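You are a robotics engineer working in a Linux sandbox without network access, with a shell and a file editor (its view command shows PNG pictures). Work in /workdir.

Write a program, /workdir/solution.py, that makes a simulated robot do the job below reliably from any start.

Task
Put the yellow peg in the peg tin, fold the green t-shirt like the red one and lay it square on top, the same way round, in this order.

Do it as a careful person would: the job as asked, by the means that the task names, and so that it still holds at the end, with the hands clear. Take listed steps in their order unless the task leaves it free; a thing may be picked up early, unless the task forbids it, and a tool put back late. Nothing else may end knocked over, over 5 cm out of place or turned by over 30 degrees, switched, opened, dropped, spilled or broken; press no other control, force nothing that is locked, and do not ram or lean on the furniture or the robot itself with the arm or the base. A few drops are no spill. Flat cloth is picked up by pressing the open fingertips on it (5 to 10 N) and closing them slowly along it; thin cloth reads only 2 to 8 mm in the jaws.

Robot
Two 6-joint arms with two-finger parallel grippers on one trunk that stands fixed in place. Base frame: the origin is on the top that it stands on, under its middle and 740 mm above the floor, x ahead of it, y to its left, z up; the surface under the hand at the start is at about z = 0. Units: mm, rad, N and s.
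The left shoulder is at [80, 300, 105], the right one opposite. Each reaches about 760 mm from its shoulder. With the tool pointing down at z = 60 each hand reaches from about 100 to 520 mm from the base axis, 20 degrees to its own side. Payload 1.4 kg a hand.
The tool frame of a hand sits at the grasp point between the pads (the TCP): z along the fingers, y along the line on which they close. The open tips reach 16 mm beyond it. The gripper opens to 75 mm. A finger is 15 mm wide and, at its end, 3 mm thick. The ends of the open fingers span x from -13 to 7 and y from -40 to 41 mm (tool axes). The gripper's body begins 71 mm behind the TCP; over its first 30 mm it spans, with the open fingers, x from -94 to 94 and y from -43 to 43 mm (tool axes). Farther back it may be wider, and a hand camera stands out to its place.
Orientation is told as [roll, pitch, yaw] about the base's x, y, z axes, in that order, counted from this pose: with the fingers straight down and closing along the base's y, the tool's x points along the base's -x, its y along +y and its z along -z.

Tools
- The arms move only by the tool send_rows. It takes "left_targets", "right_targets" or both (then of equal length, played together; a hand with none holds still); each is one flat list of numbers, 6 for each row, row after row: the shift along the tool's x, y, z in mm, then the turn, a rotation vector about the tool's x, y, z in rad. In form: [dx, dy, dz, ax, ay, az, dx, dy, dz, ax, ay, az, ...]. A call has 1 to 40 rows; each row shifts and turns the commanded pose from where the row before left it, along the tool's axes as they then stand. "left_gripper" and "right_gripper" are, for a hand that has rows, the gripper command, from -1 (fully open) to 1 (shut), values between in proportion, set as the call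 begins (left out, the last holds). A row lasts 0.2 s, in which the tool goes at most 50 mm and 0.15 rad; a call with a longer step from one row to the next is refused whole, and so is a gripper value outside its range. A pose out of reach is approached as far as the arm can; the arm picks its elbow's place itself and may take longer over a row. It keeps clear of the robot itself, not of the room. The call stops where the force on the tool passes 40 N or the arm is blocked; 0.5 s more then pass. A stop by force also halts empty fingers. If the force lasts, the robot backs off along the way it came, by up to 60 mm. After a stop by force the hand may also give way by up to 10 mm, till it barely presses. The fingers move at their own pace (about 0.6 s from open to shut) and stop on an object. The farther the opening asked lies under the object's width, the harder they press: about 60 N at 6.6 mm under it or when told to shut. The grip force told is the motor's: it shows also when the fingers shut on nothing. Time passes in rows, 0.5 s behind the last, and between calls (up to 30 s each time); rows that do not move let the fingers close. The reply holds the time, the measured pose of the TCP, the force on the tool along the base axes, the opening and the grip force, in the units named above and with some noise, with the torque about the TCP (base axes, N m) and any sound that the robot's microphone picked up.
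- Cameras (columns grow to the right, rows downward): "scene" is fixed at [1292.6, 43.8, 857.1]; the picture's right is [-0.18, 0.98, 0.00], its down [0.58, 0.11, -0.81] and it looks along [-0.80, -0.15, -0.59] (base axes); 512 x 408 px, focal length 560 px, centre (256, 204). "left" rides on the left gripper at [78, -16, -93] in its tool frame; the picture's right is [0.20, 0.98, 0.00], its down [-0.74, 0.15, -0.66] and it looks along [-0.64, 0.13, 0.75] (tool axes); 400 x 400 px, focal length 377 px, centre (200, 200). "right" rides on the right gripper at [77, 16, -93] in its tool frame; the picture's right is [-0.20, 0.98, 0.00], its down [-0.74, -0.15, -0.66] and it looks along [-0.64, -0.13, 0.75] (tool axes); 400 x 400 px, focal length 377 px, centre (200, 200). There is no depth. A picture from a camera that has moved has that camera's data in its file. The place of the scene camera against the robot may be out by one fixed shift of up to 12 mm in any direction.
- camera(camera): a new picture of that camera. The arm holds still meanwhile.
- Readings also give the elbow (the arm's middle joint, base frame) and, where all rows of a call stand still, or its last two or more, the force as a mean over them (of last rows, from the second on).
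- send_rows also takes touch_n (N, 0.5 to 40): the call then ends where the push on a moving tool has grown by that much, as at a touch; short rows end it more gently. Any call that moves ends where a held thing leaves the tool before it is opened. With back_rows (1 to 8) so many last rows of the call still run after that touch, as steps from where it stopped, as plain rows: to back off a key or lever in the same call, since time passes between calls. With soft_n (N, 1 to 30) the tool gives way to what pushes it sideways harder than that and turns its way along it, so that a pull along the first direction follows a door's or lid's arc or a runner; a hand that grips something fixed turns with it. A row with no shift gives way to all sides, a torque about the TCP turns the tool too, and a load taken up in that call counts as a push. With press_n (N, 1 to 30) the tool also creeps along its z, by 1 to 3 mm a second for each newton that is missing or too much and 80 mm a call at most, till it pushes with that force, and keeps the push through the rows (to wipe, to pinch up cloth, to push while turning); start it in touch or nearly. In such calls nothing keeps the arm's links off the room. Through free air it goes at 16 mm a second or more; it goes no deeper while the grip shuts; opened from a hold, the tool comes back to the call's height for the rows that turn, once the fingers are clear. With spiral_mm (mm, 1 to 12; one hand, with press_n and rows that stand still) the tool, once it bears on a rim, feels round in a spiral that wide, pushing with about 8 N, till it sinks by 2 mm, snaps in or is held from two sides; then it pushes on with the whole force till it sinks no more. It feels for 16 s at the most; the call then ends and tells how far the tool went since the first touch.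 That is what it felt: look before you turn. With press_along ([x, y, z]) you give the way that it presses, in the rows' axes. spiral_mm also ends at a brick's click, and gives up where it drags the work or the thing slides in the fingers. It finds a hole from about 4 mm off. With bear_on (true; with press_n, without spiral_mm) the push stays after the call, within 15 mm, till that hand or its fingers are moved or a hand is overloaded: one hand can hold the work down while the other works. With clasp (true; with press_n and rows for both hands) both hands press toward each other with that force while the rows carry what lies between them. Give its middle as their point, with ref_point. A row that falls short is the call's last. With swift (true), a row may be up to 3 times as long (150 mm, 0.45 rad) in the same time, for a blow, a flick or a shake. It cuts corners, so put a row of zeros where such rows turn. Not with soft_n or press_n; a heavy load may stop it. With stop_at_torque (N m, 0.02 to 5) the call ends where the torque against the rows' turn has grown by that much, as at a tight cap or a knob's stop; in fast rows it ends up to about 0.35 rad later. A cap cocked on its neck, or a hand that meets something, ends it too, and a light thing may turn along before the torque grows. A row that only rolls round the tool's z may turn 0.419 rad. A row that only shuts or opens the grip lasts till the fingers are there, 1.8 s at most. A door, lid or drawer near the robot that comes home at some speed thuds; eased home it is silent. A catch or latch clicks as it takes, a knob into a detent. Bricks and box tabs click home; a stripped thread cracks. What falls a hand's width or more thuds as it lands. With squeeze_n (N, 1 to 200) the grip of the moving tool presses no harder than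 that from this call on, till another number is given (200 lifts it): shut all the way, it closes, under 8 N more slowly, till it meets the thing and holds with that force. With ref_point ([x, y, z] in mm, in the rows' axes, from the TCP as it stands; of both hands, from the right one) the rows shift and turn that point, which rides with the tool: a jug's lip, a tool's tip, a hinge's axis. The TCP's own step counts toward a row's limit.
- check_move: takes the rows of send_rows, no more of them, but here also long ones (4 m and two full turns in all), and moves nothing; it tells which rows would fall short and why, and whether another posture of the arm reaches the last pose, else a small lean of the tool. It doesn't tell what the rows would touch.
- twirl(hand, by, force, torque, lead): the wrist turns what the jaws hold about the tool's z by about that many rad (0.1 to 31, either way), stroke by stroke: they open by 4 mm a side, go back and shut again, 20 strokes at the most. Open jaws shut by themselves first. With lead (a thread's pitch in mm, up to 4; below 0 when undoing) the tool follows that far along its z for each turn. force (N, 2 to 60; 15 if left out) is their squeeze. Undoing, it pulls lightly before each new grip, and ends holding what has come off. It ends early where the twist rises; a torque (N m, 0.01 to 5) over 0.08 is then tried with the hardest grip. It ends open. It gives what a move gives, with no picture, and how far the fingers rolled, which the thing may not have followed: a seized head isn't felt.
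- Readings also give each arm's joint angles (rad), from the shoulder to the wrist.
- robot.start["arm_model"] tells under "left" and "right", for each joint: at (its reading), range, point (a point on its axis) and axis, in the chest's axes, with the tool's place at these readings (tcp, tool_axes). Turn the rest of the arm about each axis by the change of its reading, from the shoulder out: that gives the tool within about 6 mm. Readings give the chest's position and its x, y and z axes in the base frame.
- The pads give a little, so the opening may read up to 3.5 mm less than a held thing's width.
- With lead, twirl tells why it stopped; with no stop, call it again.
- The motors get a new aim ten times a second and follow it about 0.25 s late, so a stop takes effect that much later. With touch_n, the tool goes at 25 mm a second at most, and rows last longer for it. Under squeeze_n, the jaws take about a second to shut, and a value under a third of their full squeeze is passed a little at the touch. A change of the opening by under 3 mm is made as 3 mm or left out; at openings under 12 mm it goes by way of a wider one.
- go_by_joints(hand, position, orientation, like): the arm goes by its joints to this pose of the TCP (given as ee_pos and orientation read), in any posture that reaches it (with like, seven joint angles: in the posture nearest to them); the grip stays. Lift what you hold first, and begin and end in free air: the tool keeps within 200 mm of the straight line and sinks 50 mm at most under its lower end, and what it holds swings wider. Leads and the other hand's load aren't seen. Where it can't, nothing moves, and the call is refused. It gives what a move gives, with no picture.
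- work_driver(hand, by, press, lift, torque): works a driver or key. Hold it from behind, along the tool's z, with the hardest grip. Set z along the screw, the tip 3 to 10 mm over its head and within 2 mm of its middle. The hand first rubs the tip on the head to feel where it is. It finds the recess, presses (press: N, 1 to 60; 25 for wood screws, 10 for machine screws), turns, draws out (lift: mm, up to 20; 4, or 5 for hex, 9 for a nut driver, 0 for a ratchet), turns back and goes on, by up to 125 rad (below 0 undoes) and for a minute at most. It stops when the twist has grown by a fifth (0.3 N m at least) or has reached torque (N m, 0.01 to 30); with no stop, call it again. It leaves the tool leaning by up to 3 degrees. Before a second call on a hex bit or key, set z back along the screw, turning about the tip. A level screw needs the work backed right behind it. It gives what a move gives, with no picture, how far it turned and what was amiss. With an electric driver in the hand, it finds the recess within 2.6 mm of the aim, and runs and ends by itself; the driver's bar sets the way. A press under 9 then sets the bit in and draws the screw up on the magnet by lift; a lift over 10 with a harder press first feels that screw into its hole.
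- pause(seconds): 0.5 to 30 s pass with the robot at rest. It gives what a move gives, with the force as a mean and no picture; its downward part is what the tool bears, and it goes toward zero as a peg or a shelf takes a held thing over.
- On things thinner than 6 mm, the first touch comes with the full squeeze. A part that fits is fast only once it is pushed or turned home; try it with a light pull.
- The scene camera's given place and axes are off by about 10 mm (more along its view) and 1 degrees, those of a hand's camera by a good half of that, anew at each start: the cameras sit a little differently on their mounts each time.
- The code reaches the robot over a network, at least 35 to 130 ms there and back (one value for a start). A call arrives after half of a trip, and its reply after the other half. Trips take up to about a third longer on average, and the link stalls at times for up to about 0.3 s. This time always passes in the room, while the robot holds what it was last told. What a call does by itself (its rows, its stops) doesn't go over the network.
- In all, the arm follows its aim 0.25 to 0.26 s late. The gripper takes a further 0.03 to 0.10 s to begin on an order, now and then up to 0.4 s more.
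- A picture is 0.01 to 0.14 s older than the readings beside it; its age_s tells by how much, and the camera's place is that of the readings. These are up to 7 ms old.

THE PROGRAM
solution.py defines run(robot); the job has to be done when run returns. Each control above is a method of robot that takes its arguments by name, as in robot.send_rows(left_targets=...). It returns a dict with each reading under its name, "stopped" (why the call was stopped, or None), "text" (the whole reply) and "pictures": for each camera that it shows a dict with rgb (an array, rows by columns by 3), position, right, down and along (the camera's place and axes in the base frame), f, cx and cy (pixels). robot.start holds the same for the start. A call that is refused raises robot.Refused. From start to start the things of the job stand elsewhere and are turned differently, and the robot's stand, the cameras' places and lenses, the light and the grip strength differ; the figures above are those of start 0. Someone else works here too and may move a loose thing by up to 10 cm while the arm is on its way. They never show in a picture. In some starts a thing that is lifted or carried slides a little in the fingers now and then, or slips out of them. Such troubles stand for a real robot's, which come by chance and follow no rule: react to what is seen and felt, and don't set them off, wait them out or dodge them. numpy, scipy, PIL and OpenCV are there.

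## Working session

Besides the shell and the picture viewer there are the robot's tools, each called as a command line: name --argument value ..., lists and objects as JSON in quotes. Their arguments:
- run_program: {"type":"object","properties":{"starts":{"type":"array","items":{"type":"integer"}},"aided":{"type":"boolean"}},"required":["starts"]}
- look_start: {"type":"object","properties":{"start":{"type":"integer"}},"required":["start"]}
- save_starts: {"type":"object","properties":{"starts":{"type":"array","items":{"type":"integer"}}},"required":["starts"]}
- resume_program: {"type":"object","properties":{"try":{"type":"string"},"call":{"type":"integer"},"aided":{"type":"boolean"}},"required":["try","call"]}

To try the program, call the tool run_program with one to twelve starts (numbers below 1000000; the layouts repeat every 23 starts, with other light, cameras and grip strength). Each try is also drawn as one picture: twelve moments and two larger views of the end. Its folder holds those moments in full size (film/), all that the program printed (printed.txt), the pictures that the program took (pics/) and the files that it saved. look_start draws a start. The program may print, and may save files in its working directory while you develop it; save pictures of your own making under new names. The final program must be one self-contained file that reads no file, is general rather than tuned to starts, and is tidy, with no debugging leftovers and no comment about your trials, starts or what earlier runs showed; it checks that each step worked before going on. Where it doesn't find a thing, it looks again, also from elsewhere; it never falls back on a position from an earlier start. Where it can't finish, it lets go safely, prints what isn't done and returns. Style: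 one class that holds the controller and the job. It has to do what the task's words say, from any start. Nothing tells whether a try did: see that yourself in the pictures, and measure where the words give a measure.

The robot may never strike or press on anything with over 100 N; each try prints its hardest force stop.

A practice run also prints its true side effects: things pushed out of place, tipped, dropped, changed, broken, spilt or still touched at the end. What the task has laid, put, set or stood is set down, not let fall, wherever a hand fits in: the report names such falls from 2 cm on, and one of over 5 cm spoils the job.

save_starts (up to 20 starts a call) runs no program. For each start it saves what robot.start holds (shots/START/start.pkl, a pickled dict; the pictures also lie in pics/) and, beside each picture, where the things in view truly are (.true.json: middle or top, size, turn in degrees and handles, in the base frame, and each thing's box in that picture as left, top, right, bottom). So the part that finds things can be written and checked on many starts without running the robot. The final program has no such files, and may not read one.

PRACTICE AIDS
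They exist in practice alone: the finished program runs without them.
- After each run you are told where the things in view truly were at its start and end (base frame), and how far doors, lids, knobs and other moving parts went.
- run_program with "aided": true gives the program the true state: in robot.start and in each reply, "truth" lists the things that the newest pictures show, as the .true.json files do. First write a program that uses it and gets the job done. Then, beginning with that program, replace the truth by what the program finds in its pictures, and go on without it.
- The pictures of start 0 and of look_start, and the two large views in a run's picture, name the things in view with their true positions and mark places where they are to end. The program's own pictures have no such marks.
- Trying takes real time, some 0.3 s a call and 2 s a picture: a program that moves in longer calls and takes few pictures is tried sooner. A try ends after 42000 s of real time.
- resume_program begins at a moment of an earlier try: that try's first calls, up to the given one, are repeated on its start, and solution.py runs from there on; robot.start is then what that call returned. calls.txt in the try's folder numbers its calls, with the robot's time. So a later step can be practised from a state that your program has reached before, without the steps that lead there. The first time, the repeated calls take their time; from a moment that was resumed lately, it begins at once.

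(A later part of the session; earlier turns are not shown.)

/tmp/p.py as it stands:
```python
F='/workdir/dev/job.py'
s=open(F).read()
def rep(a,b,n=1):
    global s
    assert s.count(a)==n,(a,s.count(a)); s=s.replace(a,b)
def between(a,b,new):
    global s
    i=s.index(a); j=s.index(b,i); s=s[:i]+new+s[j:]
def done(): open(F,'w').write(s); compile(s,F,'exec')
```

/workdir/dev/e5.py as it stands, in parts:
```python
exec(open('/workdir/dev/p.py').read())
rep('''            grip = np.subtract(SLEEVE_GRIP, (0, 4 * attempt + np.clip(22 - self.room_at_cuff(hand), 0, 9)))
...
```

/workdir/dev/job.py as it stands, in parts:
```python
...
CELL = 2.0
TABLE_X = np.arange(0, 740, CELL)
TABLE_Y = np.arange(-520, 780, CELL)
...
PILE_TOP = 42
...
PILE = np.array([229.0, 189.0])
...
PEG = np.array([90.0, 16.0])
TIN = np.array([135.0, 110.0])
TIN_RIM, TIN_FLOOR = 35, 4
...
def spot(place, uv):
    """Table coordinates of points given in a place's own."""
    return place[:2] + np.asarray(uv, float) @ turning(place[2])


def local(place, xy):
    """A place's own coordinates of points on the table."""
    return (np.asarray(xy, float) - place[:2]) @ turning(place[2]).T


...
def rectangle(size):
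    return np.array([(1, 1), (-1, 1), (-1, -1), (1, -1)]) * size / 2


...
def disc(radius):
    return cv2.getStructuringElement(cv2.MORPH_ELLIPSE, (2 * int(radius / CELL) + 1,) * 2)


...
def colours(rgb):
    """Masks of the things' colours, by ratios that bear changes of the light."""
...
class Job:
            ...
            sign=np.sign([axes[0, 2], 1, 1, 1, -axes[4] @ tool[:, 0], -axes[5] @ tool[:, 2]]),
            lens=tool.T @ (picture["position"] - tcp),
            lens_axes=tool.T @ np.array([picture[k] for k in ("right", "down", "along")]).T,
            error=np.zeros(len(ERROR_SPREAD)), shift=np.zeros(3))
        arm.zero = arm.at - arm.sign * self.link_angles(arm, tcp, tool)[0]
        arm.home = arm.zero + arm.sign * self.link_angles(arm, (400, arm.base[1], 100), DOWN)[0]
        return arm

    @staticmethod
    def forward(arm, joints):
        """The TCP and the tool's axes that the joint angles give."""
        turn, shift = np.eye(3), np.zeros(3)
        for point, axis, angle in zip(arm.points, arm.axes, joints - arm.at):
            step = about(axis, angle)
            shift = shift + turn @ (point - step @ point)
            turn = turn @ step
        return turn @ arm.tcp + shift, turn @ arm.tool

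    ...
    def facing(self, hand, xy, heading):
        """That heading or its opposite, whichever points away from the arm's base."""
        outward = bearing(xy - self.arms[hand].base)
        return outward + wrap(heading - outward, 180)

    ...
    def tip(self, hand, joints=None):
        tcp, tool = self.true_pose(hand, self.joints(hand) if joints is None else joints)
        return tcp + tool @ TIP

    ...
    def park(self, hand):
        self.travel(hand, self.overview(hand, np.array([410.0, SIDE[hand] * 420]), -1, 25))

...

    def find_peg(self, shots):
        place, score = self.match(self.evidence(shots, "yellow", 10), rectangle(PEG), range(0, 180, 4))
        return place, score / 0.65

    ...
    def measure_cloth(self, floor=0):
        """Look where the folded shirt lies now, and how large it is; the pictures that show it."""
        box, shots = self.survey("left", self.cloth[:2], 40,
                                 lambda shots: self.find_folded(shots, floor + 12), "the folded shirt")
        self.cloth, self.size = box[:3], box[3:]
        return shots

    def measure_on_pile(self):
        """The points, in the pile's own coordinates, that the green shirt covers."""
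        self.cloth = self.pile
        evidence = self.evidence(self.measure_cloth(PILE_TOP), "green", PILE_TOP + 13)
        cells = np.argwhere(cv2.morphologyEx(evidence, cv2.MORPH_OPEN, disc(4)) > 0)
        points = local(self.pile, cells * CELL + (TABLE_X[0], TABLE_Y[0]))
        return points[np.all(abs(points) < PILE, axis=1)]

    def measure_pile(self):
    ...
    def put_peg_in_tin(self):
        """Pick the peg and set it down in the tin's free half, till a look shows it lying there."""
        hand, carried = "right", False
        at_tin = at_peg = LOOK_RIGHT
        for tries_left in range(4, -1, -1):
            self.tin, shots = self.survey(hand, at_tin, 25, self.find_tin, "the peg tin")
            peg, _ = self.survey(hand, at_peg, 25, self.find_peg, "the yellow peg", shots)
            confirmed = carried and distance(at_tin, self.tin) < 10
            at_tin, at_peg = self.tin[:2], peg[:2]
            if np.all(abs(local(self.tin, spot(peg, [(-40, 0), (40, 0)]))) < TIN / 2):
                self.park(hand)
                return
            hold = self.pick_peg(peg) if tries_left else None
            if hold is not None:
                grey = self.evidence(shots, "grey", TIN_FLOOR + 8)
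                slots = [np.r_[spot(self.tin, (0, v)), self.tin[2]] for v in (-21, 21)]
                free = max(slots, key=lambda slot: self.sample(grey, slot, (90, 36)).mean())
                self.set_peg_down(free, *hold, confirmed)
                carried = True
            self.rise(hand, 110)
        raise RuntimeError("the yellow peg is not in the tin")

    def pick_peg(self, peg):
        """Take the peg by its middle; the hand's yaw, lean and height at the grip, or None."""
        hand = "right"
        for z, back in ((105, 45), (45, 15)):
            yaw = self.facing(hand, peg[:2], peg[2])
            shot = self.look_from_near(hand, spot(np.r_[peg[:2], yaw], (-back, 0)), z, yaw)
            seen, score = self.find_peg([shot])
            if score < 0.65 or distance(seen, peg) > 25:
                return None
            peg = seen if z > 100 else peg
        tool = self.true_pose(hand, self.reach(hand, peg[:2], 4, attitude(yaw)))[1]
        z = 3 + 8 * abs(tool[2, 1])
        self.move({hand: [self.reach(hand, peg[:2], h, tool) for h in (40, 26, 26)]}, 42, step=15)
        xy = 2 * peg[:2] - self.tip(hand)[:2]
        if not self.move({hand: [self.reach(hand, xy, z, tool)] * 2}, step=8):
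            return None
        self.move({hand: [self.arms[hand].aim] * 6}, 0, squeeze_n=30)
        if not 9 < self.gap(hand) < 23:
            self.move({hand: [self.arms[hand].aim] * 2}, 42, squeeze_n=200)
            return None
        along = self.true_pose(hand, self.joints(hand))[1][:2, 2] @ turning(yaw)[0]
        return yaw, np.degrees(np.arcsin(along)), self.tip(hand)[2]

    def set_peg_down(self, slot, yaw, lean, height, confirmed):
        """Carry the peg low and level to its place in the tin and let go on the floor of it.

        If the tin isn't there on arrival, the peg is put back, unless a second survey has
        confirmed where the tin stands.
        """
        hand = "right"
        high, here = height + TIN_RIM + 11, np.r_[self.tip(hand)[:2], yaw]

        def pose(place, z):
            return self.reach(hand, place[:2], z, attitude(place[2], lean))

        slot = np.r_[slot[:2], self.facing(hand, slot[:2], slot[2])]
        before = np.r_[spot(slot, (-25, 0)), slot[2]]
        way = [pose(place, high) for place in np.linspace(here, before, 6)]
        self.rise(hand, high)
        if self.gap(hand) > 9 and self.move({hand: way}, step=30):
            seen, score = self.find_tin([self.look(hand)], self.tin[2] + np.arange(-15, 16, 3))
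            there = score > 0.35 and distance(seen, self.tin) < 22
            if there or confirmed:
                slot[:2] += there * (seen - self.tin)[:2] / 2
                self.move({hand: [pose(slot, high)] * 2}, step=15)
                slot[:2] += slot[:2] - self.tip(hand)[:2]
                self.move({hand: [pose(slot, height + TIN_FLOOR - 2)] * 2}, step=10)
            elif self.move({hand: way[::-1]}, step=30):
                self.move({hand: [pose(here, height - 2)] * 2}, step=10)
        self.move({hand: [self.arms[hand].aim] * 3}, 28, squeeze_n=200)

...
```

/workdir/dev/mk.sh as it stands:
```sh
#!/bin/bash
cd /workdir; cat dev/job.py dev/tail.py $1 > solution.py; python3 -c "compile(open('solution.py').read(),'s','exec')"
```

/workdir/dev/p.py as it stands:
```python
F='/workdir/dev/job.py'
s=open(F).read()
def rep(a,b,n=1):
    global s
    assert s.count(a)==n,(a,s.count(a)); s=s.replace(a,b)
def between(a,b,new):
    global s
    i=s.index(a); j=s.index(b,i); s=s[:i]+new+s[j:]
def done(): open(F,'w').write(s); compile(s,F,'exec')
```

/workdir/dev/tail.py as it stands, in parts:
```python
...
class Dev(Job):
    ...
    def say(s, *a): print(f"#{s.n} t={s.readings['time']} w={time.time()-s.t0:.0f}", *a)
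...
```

```bash
cd /workdir/dev; python3 - <<'E'
exec(open('/workdir/dev/p.py').read())
rep('''    @staticmethod
    def match(''','''    def covered(self, shots, colour, z, place, within, speck):
        """The points round a place, in its own coordinates, where a colour shows at that height."""
        evidence = cv2.morphologyEx(self.evidence(shots, colour, z), cv2.MORPH_OPEN, disc(speck))
        points = local(place, np.argwhere(evidence > 0) * CELL + (TABLE_X[0], TABLE_Y[0]))
        return points[np.all(abs(points) < within, axis=1)]

    @staticmethod
    def match(''')
rep('''        evidence = self.evidence(self.measure_cloth(PILE_TOP), "green", PILE_TOP + 13)
        cells = np.argwhere(cv2.morphologyEx(evidence, cv2.MORPH_OPEN, disc(4)) > 0)
        points = local(self.pile, cells * CELL + (TABLE_X[0], TABLE_Y[0]))
        return points[np.all(abs(points) < PILE, axis=1)]
''','''        return self.covered(self.measure_cloth(PILE_TOP), "green", PILE_TOP + 13, self.pile, PILE, 4)
''')
rep('''    def find_peg(self, shots):
        place, score = self.match(self.evidence(shots, "yellow", 10), rectangle(PEG), range(0, 180, 4))
''','''    def find_peg(self, shots, z=10):
        place, score = self.match(self.evidence(shots, "yellow", z), rectangle(PEG), range(0, 180, 4))
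''')
rep('''        """Pick the peg and set it down in the tin's free half, till a look shows it lying there."""
''','''        """Pick the peg and set it down in the tin's free half, till it shows there, off the rim."""
''')
rep('''            if np.all(abs(local(self.tin, spot(peg, [(-40, 0), (40, 0)]))) < TIN / 2):
                self.park(hand)
                return
            hold = self.pick_peg(peg) if tries_left else None
''','''            over_tin = np.all(abs(local(self.tin, at_peg)) < TIN / 2)
            yellow = self.covered(shots, "yellow", TIN_RIM, self.tin, TIN / 2 + 15, 2)
            if over_tin and np.all(abs(yellow) < TIN / 2):
                self.park(hand)
                return
            hold = self.pick_peg(peg, 27 if over_tin else 10) if tries_left else None
''')
rep('''    def pick_peg(self, peg):
        """Take the peg by its middle; the hand's yaw, lean and height at the grip, or None."""
''','''    def pick_peg(self, peg, level):
        """Take the peg, lying that high, by its middle; the hand's yaw, lean and height, or None."""
''')
rep('''self.find_peg([shot])''','''self.find_peg([shot], level)''')
rep('''            peg = seen if z > 100 else peg
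''','''            peg = seen if z > 100 and score > 1 else peg
''')
rep('''                slot[:2] += slot[:2] - self.tip(hand)[:2]
''','')
done()
E
awk 'length>104' job.py; cat > only_peg.py <<'E'

class Dev2(Dev):
    def steps(s): return super().steps()[:2]
    def withdraw(s): pass
    def find_peg(s, shots, *a):
        r = super().find_peg(shots, *a); s.say('peg seen', r[0], round(r[1], 2)); return r
    def covered(s, *a):
        p = super().covered(*a); len(p) and s.say('yellow', p.min(0).round(), p.max(0).round()); return p
    def set_peg_down(s, slot, *a):
        if not getattr(s, 'spoilt', 0):
            s.spoilt = 1; slot = np.r_[slot[:2], s.facing('right', slot[:2], slot[2])]; slot[:2] = spot(slot, (27 if s.start % 2 else -31, 0))
            return super().set_peg_down(slot, *a[:-1], True)
        return super().set_peg_down(slot, *a)
def run(robot): Dev2(robot).run()
E
cd ..; dev/mk.sh dev/only_peg.py
```

```text
(no output)
```

run_program --starts '[696,697,699,704]' --aided true

```text
start 696: the program ran to its end; ended at 137 s after 59 calls; force stops 0; side effects: none; picture: runs/059_start696/film.png
truly, at the start (base frame, mm): yellow peg middle [498.0, -290.0, 8.0], turned -80.0 degrees; camp tin top [359.0, -364.0, 4.0], turned 106.0 degrees; green t-shirt middle [461.0, 17.0, 2.0], its own corners (two of the hem, then the upper outer ends) [[690.0, 187.0, 2.0], [695.0, -146.0, 2.0], [350.0, -237.0, 3.0], [342.0, 267.0, 3.0]], the middle of its top edge [258.0, 14.0, 2.0], 100% lying open; peg tin middle [359.0, -364.0, 18.0], turned 106.0 degrees; dolly peg middle [358.0, -384.0, 12.0], turned 16.0 degrees; dolly peg middle [375.0, -399.0, 12.0], turned -164.0 degrees; folded red t-shirt middle [366.0, 442.0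, 31.0], turned 70.0 degrees; folded blue t-shirt middle [371.0, 447.0, 10.0], turned 68.0 degrees
truly, at the end (base frame, mm): yellow peg middle [349.0, -346.0, 12.0], turned 17.0 degrees; camp tin top [359.0, -364.0, 4.0], turned 106.0 degrees; green t-shirt middle [461.0, 17.0, 2.0], its own corners (two of the hem, then the upper outer ends) [[690.0, 187.0, 2.0], [695.0, -146.0, 2.0], [350.0, -237.0, 3.0], [342.0, 267.0, 3.0]], the middle of its top edge [258.0, 14.0, 2.0], 100% lying open; folded red t-shirt middle [366.0, 442.0, 31.0], turned 70.0 degrees; dolly peg middle [358.0, -384.0, 12.0], turned 16.0 degrees; peg tin middle [359.0, -364.0, 18.0], turned 106.0 degrees; dolly peg middle [375.0, -399.0, 12.0], turned -164.0 degrees; folded blue t-shirt middle [371.0, 447.0, 10.0], turned 68.0 degrees

start 697: the program ran to its end; ended at 132 s after 57 calls; force stops 0; side effects: none; picture: runs/059_start697/film.png
truly, at the start (base frame, mm): yellow peg middle [523.0, -215.0, 8.0], turned -65.0 degrees; camp tin top [326.0, -161.0, 4.0], turned 94.0 degrees; green t-shirt middle [348.0, 156.0, 2.0], its own corners (two of the hem, then the upper outer ends) [[585.0, 315.0, 2.0], [574.0, -18.0, 2.0], [225.0, -92.0, 3.0], [241.0, 412.0, 3.0]], the middle of its top edge [145.0, 163.0, 2.0], 100% lying open; dolly peg middle [334.0, -198.0, 12.0], turned -176.0 degrees; dolly peg middle [321.0, -180.0, 12.0], turned 4.0 degrees; peg tin middle [326.0, -161.0, 18.0], turned 94.0 degrees; folded red t-shirt middle [422.0, 504.0, 31.0], turned 102.0 degrees; folded blue t-shirt middle [419.0, 506.0, 10.0], turned 100.0 degrees; kitchen scale middle [70.0, -580.0, 129.0], turned 180.0 degrees
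truly, at the end (base frame, mm): yellow peg middle [317.0, -133.0, 12.0], turned 3.0 degrees; camp tin top [327.0, -160.0, 4.0], turned 94.0 degrees; green t-shirt middle [348.0, 156.0, 2.0], its own corners (two of the hem, then the upper outer ends) [[585.0, 315.0, 2.0], [574.0, -18.0, 2.0], [225.0, -92.0, 3.0], [241.0, 412.0, 3.0]], the middle of its top edge [145.0, 163.0, 2.0], 100% lying open; lamp battery middle [220.0, -520.0, 141.0], turned 94.0 degrees; battery charger middle [390.0, -580.0, 150.0], turned -90.0 degrees; kitchen scale middle [70.0, -580.0, 129.0], turned 180.0 degrees; folded red t-shirt middle [422.0, 504.0, 31.0], turned 102.0 degrees; folded blue t-shirt middle [419.0, 506.0, 10.0], turned 100.0 degrees; dolly peg middle [334.0, -197.0, 12.0], turned -176.0 degrees; dolly peg middle [321.0, -179.0, 12.0], turned 4.0 degrees; peg tin middle [327.0, -160.0, 18.0], turned 94.0 degrees

start 699: the program ran to its end; ended at 133 s after 59 calls; force stops 0; side effects: yellow peg was let fall 2 cm into its place; picture: runs/059_start699/film.png
truly, at the start (base frame, mm): yellow peg middle [523.0, -134.0, 8.0], turned 166.0 degrees; camp tin top [307.0, -227.0, 4.0], turned 50.0 degrees; green t-shirt middle [329.0, 140.0, 2.0], its own corners (two of the hem, then the upper outer ends) [[568.0, 295.0, 2.0], [552.0, -37.0, 2.0], [202.0, -106.0, 3.0], [227.0, 398.0, 3.0]], the middle of its top edge [126.0, 150.0, 2.0], 100% lying open; dolly peg middle [287.0, -260.0, 12.0], turned 140.0 degrees; peg tin middle [307.0, -227.0, 18.0], turned 50.0 degrees; dolly peg middle [290.0, -237.0, 12.0], turned -40.0 degrees; kitchen scale tare button middle [15.0, -494.0, 139.0], slid to -0.0 (shut 0.0, open 2.0); kitchen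 scale middle [70.0, -580.0, 129.0], turned 180.0 degrees
truly, at the end (base frame, mm): yellow peg middle [318.0, -201.0, 12.0], turned 138.0 degrees; camp tin top [311.0, -227.0, 4.0], turned 52.0 degrees; green t-shirt middle [329.0, 140.0, 2.0], its own corners (two of the hem, then the upper outer ends) [[568.0, 295.0, 2.0], [552.0, -37.0, 2.0], [202.0, -106.0, 3.0], [227.0, 398.0, 3.0]], the middle of its top edge [126.0, 150.0, 2.0], 100% lying open; lamp battery middle [220.0, -520.0, 141.0], turned 94.0 degrees; lamp battery middle [220.0, -600.0, 141.0], turned 97.0 degrees; battery charger middle [390.0, -580.0, 150.0], turned -90.0 degrees; kitchen scale tare button middle [15.0, -494.0, 139.0], slid to -0.0 (shut 0.0, open 2.0); kitchen scale middle [70.0, -580.0, 129.0], turned 180.0 degrees; dolly peg middle [291.0, -260.0, 12.0], turned 141.0 degrees; dolly peg middle [293.0, -237.0, 12.0], turned -39.0 degrees; peg tin middle [311.0, -227.0, 18.0], turned 52.0 degrees; folded blue t-shirt middle [224.0, 564.0, 10.0], turned 104.0 degrees
truly, parts that move: kitchen scale tare button slides from 0 (shut) to 2 (open) mm: -0 at the start, -0 to -0 on the way, -0 at the end

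start 704: the program ran to its end; ended at 162 s after 65 calls; force stops 0; side effects: none; picture: runs/059_start704/film.png
truly, at the start (base frame, mm): yellow peg middle [489.0, -406.0, 8.0], turned -56.0 degrees; camp tin top [478.0, -224.0, 4.0], turned 78.0 degrees; green t-shirt middle [434.0, 46.0, 2.0], its own corners (two of the hem, then the upper outer ends) [[677.0, 196.0, 2.0], [653.0, -137.0, 2.0], [301.0, -197.0, 3.0], [338.0, 307.0, 3.0]], the middle of its top edge [232.0, 61.0, 2.0], 100% lying open; dolly peg middle [467.0, -242.0, 12.0], turned -12.0 degrees; dolly peg middle [475.0, -263.0, 12.0], turned 168.0 degrees; peg tin middle [478.0, -224.0, 18.0], turned 78.0 degrees; folded red t-shirt middle [431.0, 445.0, 31.0], turned 115.0 degrees; folded blue t-shirt middle [429.0, 455.0, 10.0], turned 113.0 degrees; kitchen scale tare button middle [115.0, -594.0, 139.0], slid to -0.0 (shut 0.0, open 2.0); kitchen scale middle [170.0, -680.0, 129.0], turned 180.0 degrees
truly, at the end (base frame, mm): yellow peg middle [487.0, -210.0, 12.0], turned -12.0 degrees; camp tin top [478.0, -224.0, 4.0], turned 78.0 degrees; green t-shirt middle [434.0, 46.0, 2.0], its own corners (two of the hem, then the upper outer ends) [[677.0, 196.0, 2.0], [653.0, -137.0, 2.0], [301.0, -197.0, 3.0], [338.0, 307.0, 3.0]], the middle of its top edge [232.0, 61.0, 2.0], 100% lying open; kitchen scale tare button middle [115.0, -594.0, 139.0], slid to -0.0 (shut 0.0, open 2.0); folded red t-shirt middle [431.0, 445.0, 31.0], turned 115.0 degrees; kitchen scale middle [170.0, -680.0, 129.0], turned 180.0 degrees; folded blue t-shirt middle [429.0, 455.0, 10.0], turned 113.0 degrees; dolly peg middle [467.0, -242.0, 12.0], turned -12.0 degrees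; dolly peg middle [475.0, -263.0, 12.0], turned 168.0 degrees; peg tin middle [478.0, -224.0, 18.0], turned 78.0 degrees
truly, parts that move: kitchen scale tare button slides from 0 (shut) to 2 (open) mm: -0 at the start, -0 to -0 on the way, -0 at the end
```

```bash
cd /workdir; cp dev/job.py solution.py; for s in 699 704; do sed -n '/===== putting/,$p' runs/059_start$s/out.txt | grep -v "rise\|find the yellow" | cut -c1-130 | sed 's/ w=[0-9]*//; s/.tilt.*//'; done; grep -h "yellow \[" runs/059_start69[67]/out.txt
```

```text
#22 t=61.4 ===== putting the peg in the tin
#24 t=65.7 find the peg tin pic 10 [ 312. -230.  141.] 1.13
      truth {'centre': [307.0, -227.0, 18.0], 'yaw': 50.0, 
#24 t=65.7 peg seen [ 528. -140.  172.] 0.97
#26 t=68.3 peg seen [ 528. -136.  164.] 1.33
      truth {'centre': [523.0, -134.0, 8.0], 'yaw': 166.0, 
#28 t=74.2 peg seen [ 526. -134.  168.] 1.32
#30 t=76.3 peg seen [ 526. -134.  164.] 1.02
#31 t=78.5 pick_peg right [ 525. -132.   36.] err [-0.  2. 10.] F [-0.  1.  1.] gap 42.1
#32 t=79.8 pick_peg right [ 523. -135.    8.] err [-3.  1.  4.] F [-5. -1. -1.] gap 42.1
#33 t=82.7 pick_peg right [ 524. -135.    8.] err [-2.  1.  4.] F [-0.  1.  2.] gap 15.4
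#35 t=86.9 set_peg_down right [ 327. -212.   53.] err [-0.  3. -1.] F [4. 1. 1.] gap 15.4
#36 t=86.9 held tin [ 328. -242.  144.] 0.43
#37 t=88.6 set_peg_down right [ 350. -237.   54.] err [-4. -0. -0.] F [-4.  1. -1.] gap 15.4
#38 t=90.4 set_peg_down right [ 354. -234.   30.] err [ 0.  2. 20.] F [ 1.  1. 12.] gap 15.4
#39 t=91.8 set_peg_down right [ 353. -235.   13.] err [-2.  2.  3.] F [1. 0. 1.] gap 27.5
#42 t=98.8 find the peg tin pic 15 [ 312. -230.  138.] 1.26
      truth {'centre': [308.0, -227.0, 18.0], 'yaw': 50.0, 
#42 t=98.8 peg seen [ 368. -232.  152.] 1.29
      truth {'centre': [353.0, -233.0, 31.0], 'yaw': 142.0, 
#42 t=98.8 yellow [-81. -44.] [ 2. -9.]
#44 t=106.1 peg seen [ 366. -244.  140.] 1.07
#46 t=107.8 peg seen [ 366. -246.  136.] 0.82
#47 t=110.1 pick_peg right [ 369. -243.   32.] err [3. 1. 6.] F [1. 1. 2.] gap 41.9
#48 t=111.5 pick_peg right [ 364. -241.   24.] err [ 1.  3. 21.] F [ 3.  1. 14.] gap 41.9
#49 t=114.2 pick_peg right [ 361. -241.   19.] err [-2.  3. 16.] F [-1.  0. 10.] gap 15.4
#51 t=117.4 set_peg_down right [ 309. -197.   64.] err [ 2.  1. -1.] F [5. 0. 1.] gap 15.4
#52 t=117.4 held tin [ 310. -224.  144.] 0.67
#53 t=118.9 set_peg_down right [ 321. -210.   65.] err [-4.  2.  0.] F [-4.  0. -2.] gap 15.4
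#54 t=120.7 set_peg_down right [ 325. -209.   26.] err [-0.  2.  5.] F [-0.  1.  2.] gap 15.4
#55 t=122.0 set_peg_down right [ 325. -209.   25.] err [-0.  2.  4.] F [0. 1. 2.] gap 27.5
#58 t=129.2 find the peg tin pic 19 [ 314. -230.  141.] 1.31
      truth {'centre': [311.0, -227.0, 18.0], 'yaw': 52.0, 
#58 t=129.2 peg seen [ 322. -204.  136.] 1.39
      truth {'centre': [318.0, -201.0, 12.0], 'yaw': 138.0, 
#58 t=129.2 yellow [-30. -27.] [50. -7.]
The peg is in the tin and the green shirt lies folded on the red one.
#24 t=77.2 ===== putting the peg in the tin
#26 t=80.5 find the peg tin pic 11 [ 480. -228.  168.] 1.41
      truth {'centre': [478.0, -224.0, 18.0], 'yaw': 78.0, 
#26 t=80.5 peg seen [ 496. -404.  136.] 0.41
#28 t=83.1 peg seen [ 496. -404.  136.] 0.41
#30 t=91.3 peg seen [ 490. -398.  136.] 0.44
#32 t=100.0 peg seen [ 494. -410.  124.] 1.23
      truth {'centre': [489.0, -406.0, 8.0], 'yaw': -56.0, 
#34 t=106.8 peg seen [ 488. -406.  124.] 1.25
#36 t=108.5 peg seen [ 490. -410.  124.] 0.92
#37 t=110.7 pick_peg right [ 488. -403.   30.] err [-0.  3.  4.] F [-7.  2. -1.] gap 41.9
#38 t=112.1 pick_peg right [ 490. -406.    8.] err [2. 3. 5.] F [-6.  2. -0.] gap 41.9
#39 t=114.9 pick_peg right [ 491. -407.    7.] err [3. 2. 4.] F [-3.  0.  0.] gap 15.3
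#41 t=119.2 set_peg_down right [ 430. -196.   49.] err [ 0. -0. -4.] F [9. 2. 1.] gap 15.3
#42 t=119.2 held tin [ 474. -224.  168.] 0.59
#43 t=120.6 set_peg_down right [ 450. -196.   57.] err [-1.  3.  4.] F [-7. -1. -2.] gap 15.3
#44 t=122.3 set_peg_down right [ 456. -197.   29.] err [ 5.  2. 20.] F [ 0. -0.  6.] gap 15.3
#45 t=123.7 set_peg_down right [ 453. -198.   20.] err [ 2.  1. 11.] F [-1. -0.  2.] gap 28.3
#48 t=130.1 find the peg tin pic 18 [ 482. -228.  168.] 1.38
      truth {'centre': [478.0, -224.0, 18.0], 'yaw': 78.0, 
#48 t=130.1 peg seen [ 460. -194.  160.] 1.24
      truth {'centre': [455.0, -198.0, 28.0], 'yaw': -12.0, 
#48 t=130.1 yellow [ -1. -34.] [ 72. -10.]
#50 t=137.0 peg seen [ 446. -198.  172.] 1.01
#52 t=138.7 peg seen [ 438. -196.  168.] 0.75
#53 t=140.9 pick_peg right [ 448. -195.   35.] err [2. 3. 9.] F [0. 0. 0.] gap 41.9
#54 t=142.3 pick_peg right [ 446. -198.   12.] err [2. 3. 9.] F [-1.  1.  1.] gap 41.9
#55 t=145.0 pick_peg right [ 444. -199.    8.] err [0. 3. 5.] F [-1.  0. -0.] gap 15.5
#57 t=148.2 set_peg_down right [ 460. -202.   56.] err [-2.  0.  2.] F [-10.  -1.  -3.] gap 15.5
#58 t=148.2 held tin [ 476. -226.  168.] 0.66
#59 t=149.6 set_peg_down right [ 480. -206.   58.] err [-3.  0.  4.] F [-6. -0. -2.] gap 15.5
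#60 t=151.3 set_peg_down right [ 482. -205.   18.] err [-1.  2.  8.] F [-4.  0.  0.] gap 15.5
#61 t=152.7 set_peg_down right [ 482. -205.   16.] err [-2.  1.  6.] F [-6.  0. -1.] gap 28.4
#64 t=159.0 find the peg tin pic 22 [ 482. -228.  168.] 1.43
      truth {'centre': [478.0, -224.0, 18.0], 'yaw': 78.0, 
#64 t=159.0 peg seen [ 492. -212.  168.] 1.23
      truth {'centre': [487.0, -210.0, 12.0], 'yaw': -12.0, 
#64 t=159.0 yellow [-33. -19.] [48. -4.]
The peg is in the tin and the green shirt lies folded on the red one.
#42 t=106.1 w=328 yellow [-72.   8.] [ 6. 28.]
#58 t=134.0 w=421 yellow [-55.  11.] [29. 29.]
#40 t=98.4 w=319 yellow [-19.   9.] [71. 37.]
#56 t=127.9 w=419 yellow [-52.   9.] [31. 28.]
```

```bash
cd /workdir; cp dev/job.py solution.py; cp dev/job.py dev/job_060.py; diff dev/job_057.py solution.py; awk 'length>104' solution.py | wc -l; python3 -m pyflakes solution.py 2>&1 | head; cd dev; timeout 400 python3 -u dry.py 3 17 2>&1 | cut -c1-200
```

```text
142c142
<     glaring = g > np.log(250)
---
>     sheen = np.interp(g, np.log([160, 250]), (0, 0.6))
146c146
<         "yellow": ((blueness < -0.6) | glaring) & (greenness > 0.35),
---
>         "yellow": (blueness < sheen - 0.6) & (greenness > 0.35),
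455a456,461
>     def covered(self, shots, colour, z, place, within, speck):
>         """The points round a place, in its own coordinates, where a colour shows at that height."""
>         evidence = cv2.morphologyEx(self.evidence(shots, colour, z), cv2.MORPH_OPEN, disc(speck))
>         points = local(place, np.argwhere(evidence > 0) * CELL + (TABLE_X[0], TABLE_Y[0]))
>         return points[np.all(abs(points) < within, axis=1)]
> 
527,528c533,534
<     def find_peg(self, shots):
<         place, score = self.match(self.evidence(shots, "yellow", 10), rectangle(PEG), range(0, 180, 4))
---
>     def find_peg(self, shots, z=10):
>         place, score = self.match(self.evidence(shots, "yellow", z), rectangle(PEG), range(0, 180, 4))
553,556c559
<         evidence = self.evidence(self.measure_cloth(PILE_TOP), "green", PILE_TOP + 13)
<         cells = np.argwhere(cv2.morphologyEx(evidence, cv2.MORPH_OPEN, disc(4)) > 0)
<         points = local(self.pile, cells * CELL + (TABLE_X[0], TABLE_Y[0]))
<         return points[np.all(abs(points) < PILE, axis=1)]
---
>         return self.covered(self.measure_cloth(PILE_TOP), "green", PILE_TOP + 13, self.pile, PILE, 4)
611c614
<         """Pick the peg and set it down in the tin's free half, till a look shows it lying there."""
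---
>         """Pick the peg and set it down in the tin's free half, till it shows there, off the rim."""
619c622,624
<             if np.all(abs(local(self.tin, spot(peg, [(-40, 0), (40, 0)]))) < TIN / 2):
---
>             over_tin = np.all(abs(local(self.tin, at_peg)) < TIN / 2)
>             yellow = self.covered(shots, "yellow", TIN_RIM, self.tin, TIN / 2 + 15, 2)
>             if over_tin and np.all(abs(yellow) < TIN / 2):
622c627
<             hold = self.pick_peg(peg) if tries_left else None
---
>             hold = self.pick_peg(peg, 27 if over_tin else 10) if tries_left else None
632,633c637,638
<     def pick_peg(self, peg):
<         """Take the peg by its middle; the hand's yaw, lean and height at the grip, or None."""
---
>     def pick_peg(self, peg, level):
>         """Take the peg, lying that high, by its middle; the hand's yaw, lean and height, or None."""
638c643
<             seen, score = self.find_peg([shot])
---
>             seen, score = self.find_peg([shot], level)
641c646
<             peg = seen if z > 100 else peg
---
>             peg = seen if z > 100 and score > 1 else peg
677d681
<                 slot[:2] += slot[:2] - self.tip(hand)[:2]
0
python3.13: No module named pyflakes
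== 3
The peg is in the tin and the green shirt lies folded on the red one.
  time 303.4 looks 36
== 17
The peg is in the tin and the green shirt lies folded on the red one.
  time 309.4 looks 36
```

```bash
cd /workdir/dev; cat > yg.py <<'E'
from rl import *
from multiprocessing import Pool
def one(f):
    rgb=cv2.imread(f)[...,::-1].astype('f4'); c=J.colours(rgb); m=cv2.morphologyEx((c['yellow']&c['green']).astype('u1'),cv2.MORPH_OPEN,np.ones((5,5),'u1'))
    g=np.median(rgb[c['green']],axis=0) if c['green'].sum()>2000 else np.zeros(3)
    return int(m.sum()),f,g
if __name__=='__main__':
    F=[f for f in glob.glob('../runs/0[345]*/pics/*_right.png') if 3<int(os.path.basename(f)[:3])<66]
    R=Pool(4).map(one,F,50); print(len(F)); 
    for r in sorted(R,key=lambda r:-r[0])[:8]: print(r)
    for r in sorted(R,key=lambda r:-r[2][1])[:6]: print(r)
E
timeout 500 python3 yg.py
```

```text
1493
(0, '../runs/048_start589/pics/005_right.png', array([ 87., 125.,  90.], dtype=float32))
(0, '../runs/048_start589/pics/042_right.png', array([ 91., 134.,  96.], dtype=float32))
(0, '../runs/048_start589/pics/039_right.png', array([ 92., 132.,  96.], dtype=float32))
(0, '../runs/048_start589/pics/019_right.png', array([ 88., 128.,  91.], dtype=float32))
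(0, '../runs/048_start589/pics/011_right.png', array([ 82., 118.,  85.], dtype=float32))
(0, '../runs/048_start589/pics/036_right.png', array([ 88., 126.,  91.], dtype=float32))
(0, '../runs/048_start589/pics/065_right.png', array([ 85., 123.,  89.], dtype=float32))
(0, '../runs/048_start589/pics/014_right.png', array([ 88., 128.,  93.], dtype=float32))
(0, '../runs/054_start659/pics/051_right.png', array([162., 208., 177.], dtype=float32))
(0, '../runs/054_start659/pics/064_right.png', array([141., 202., 159.], dtype=float32))
(0, '../runs/054_start659/pics/039_right.png', array([138., 196., 154.], dtype=float32))
(0, '../runs/054_start659/pics/059_right.png', array([139., 195., 155.], dtype=float32))
(0, '../runs/056_start659/pics/063_right.png', array([136., 194., 152.], dtype=float32))
(0, '../runs/056_start659/pics/049_right.png', array([150., 193., 165.], dtype=float32))
```

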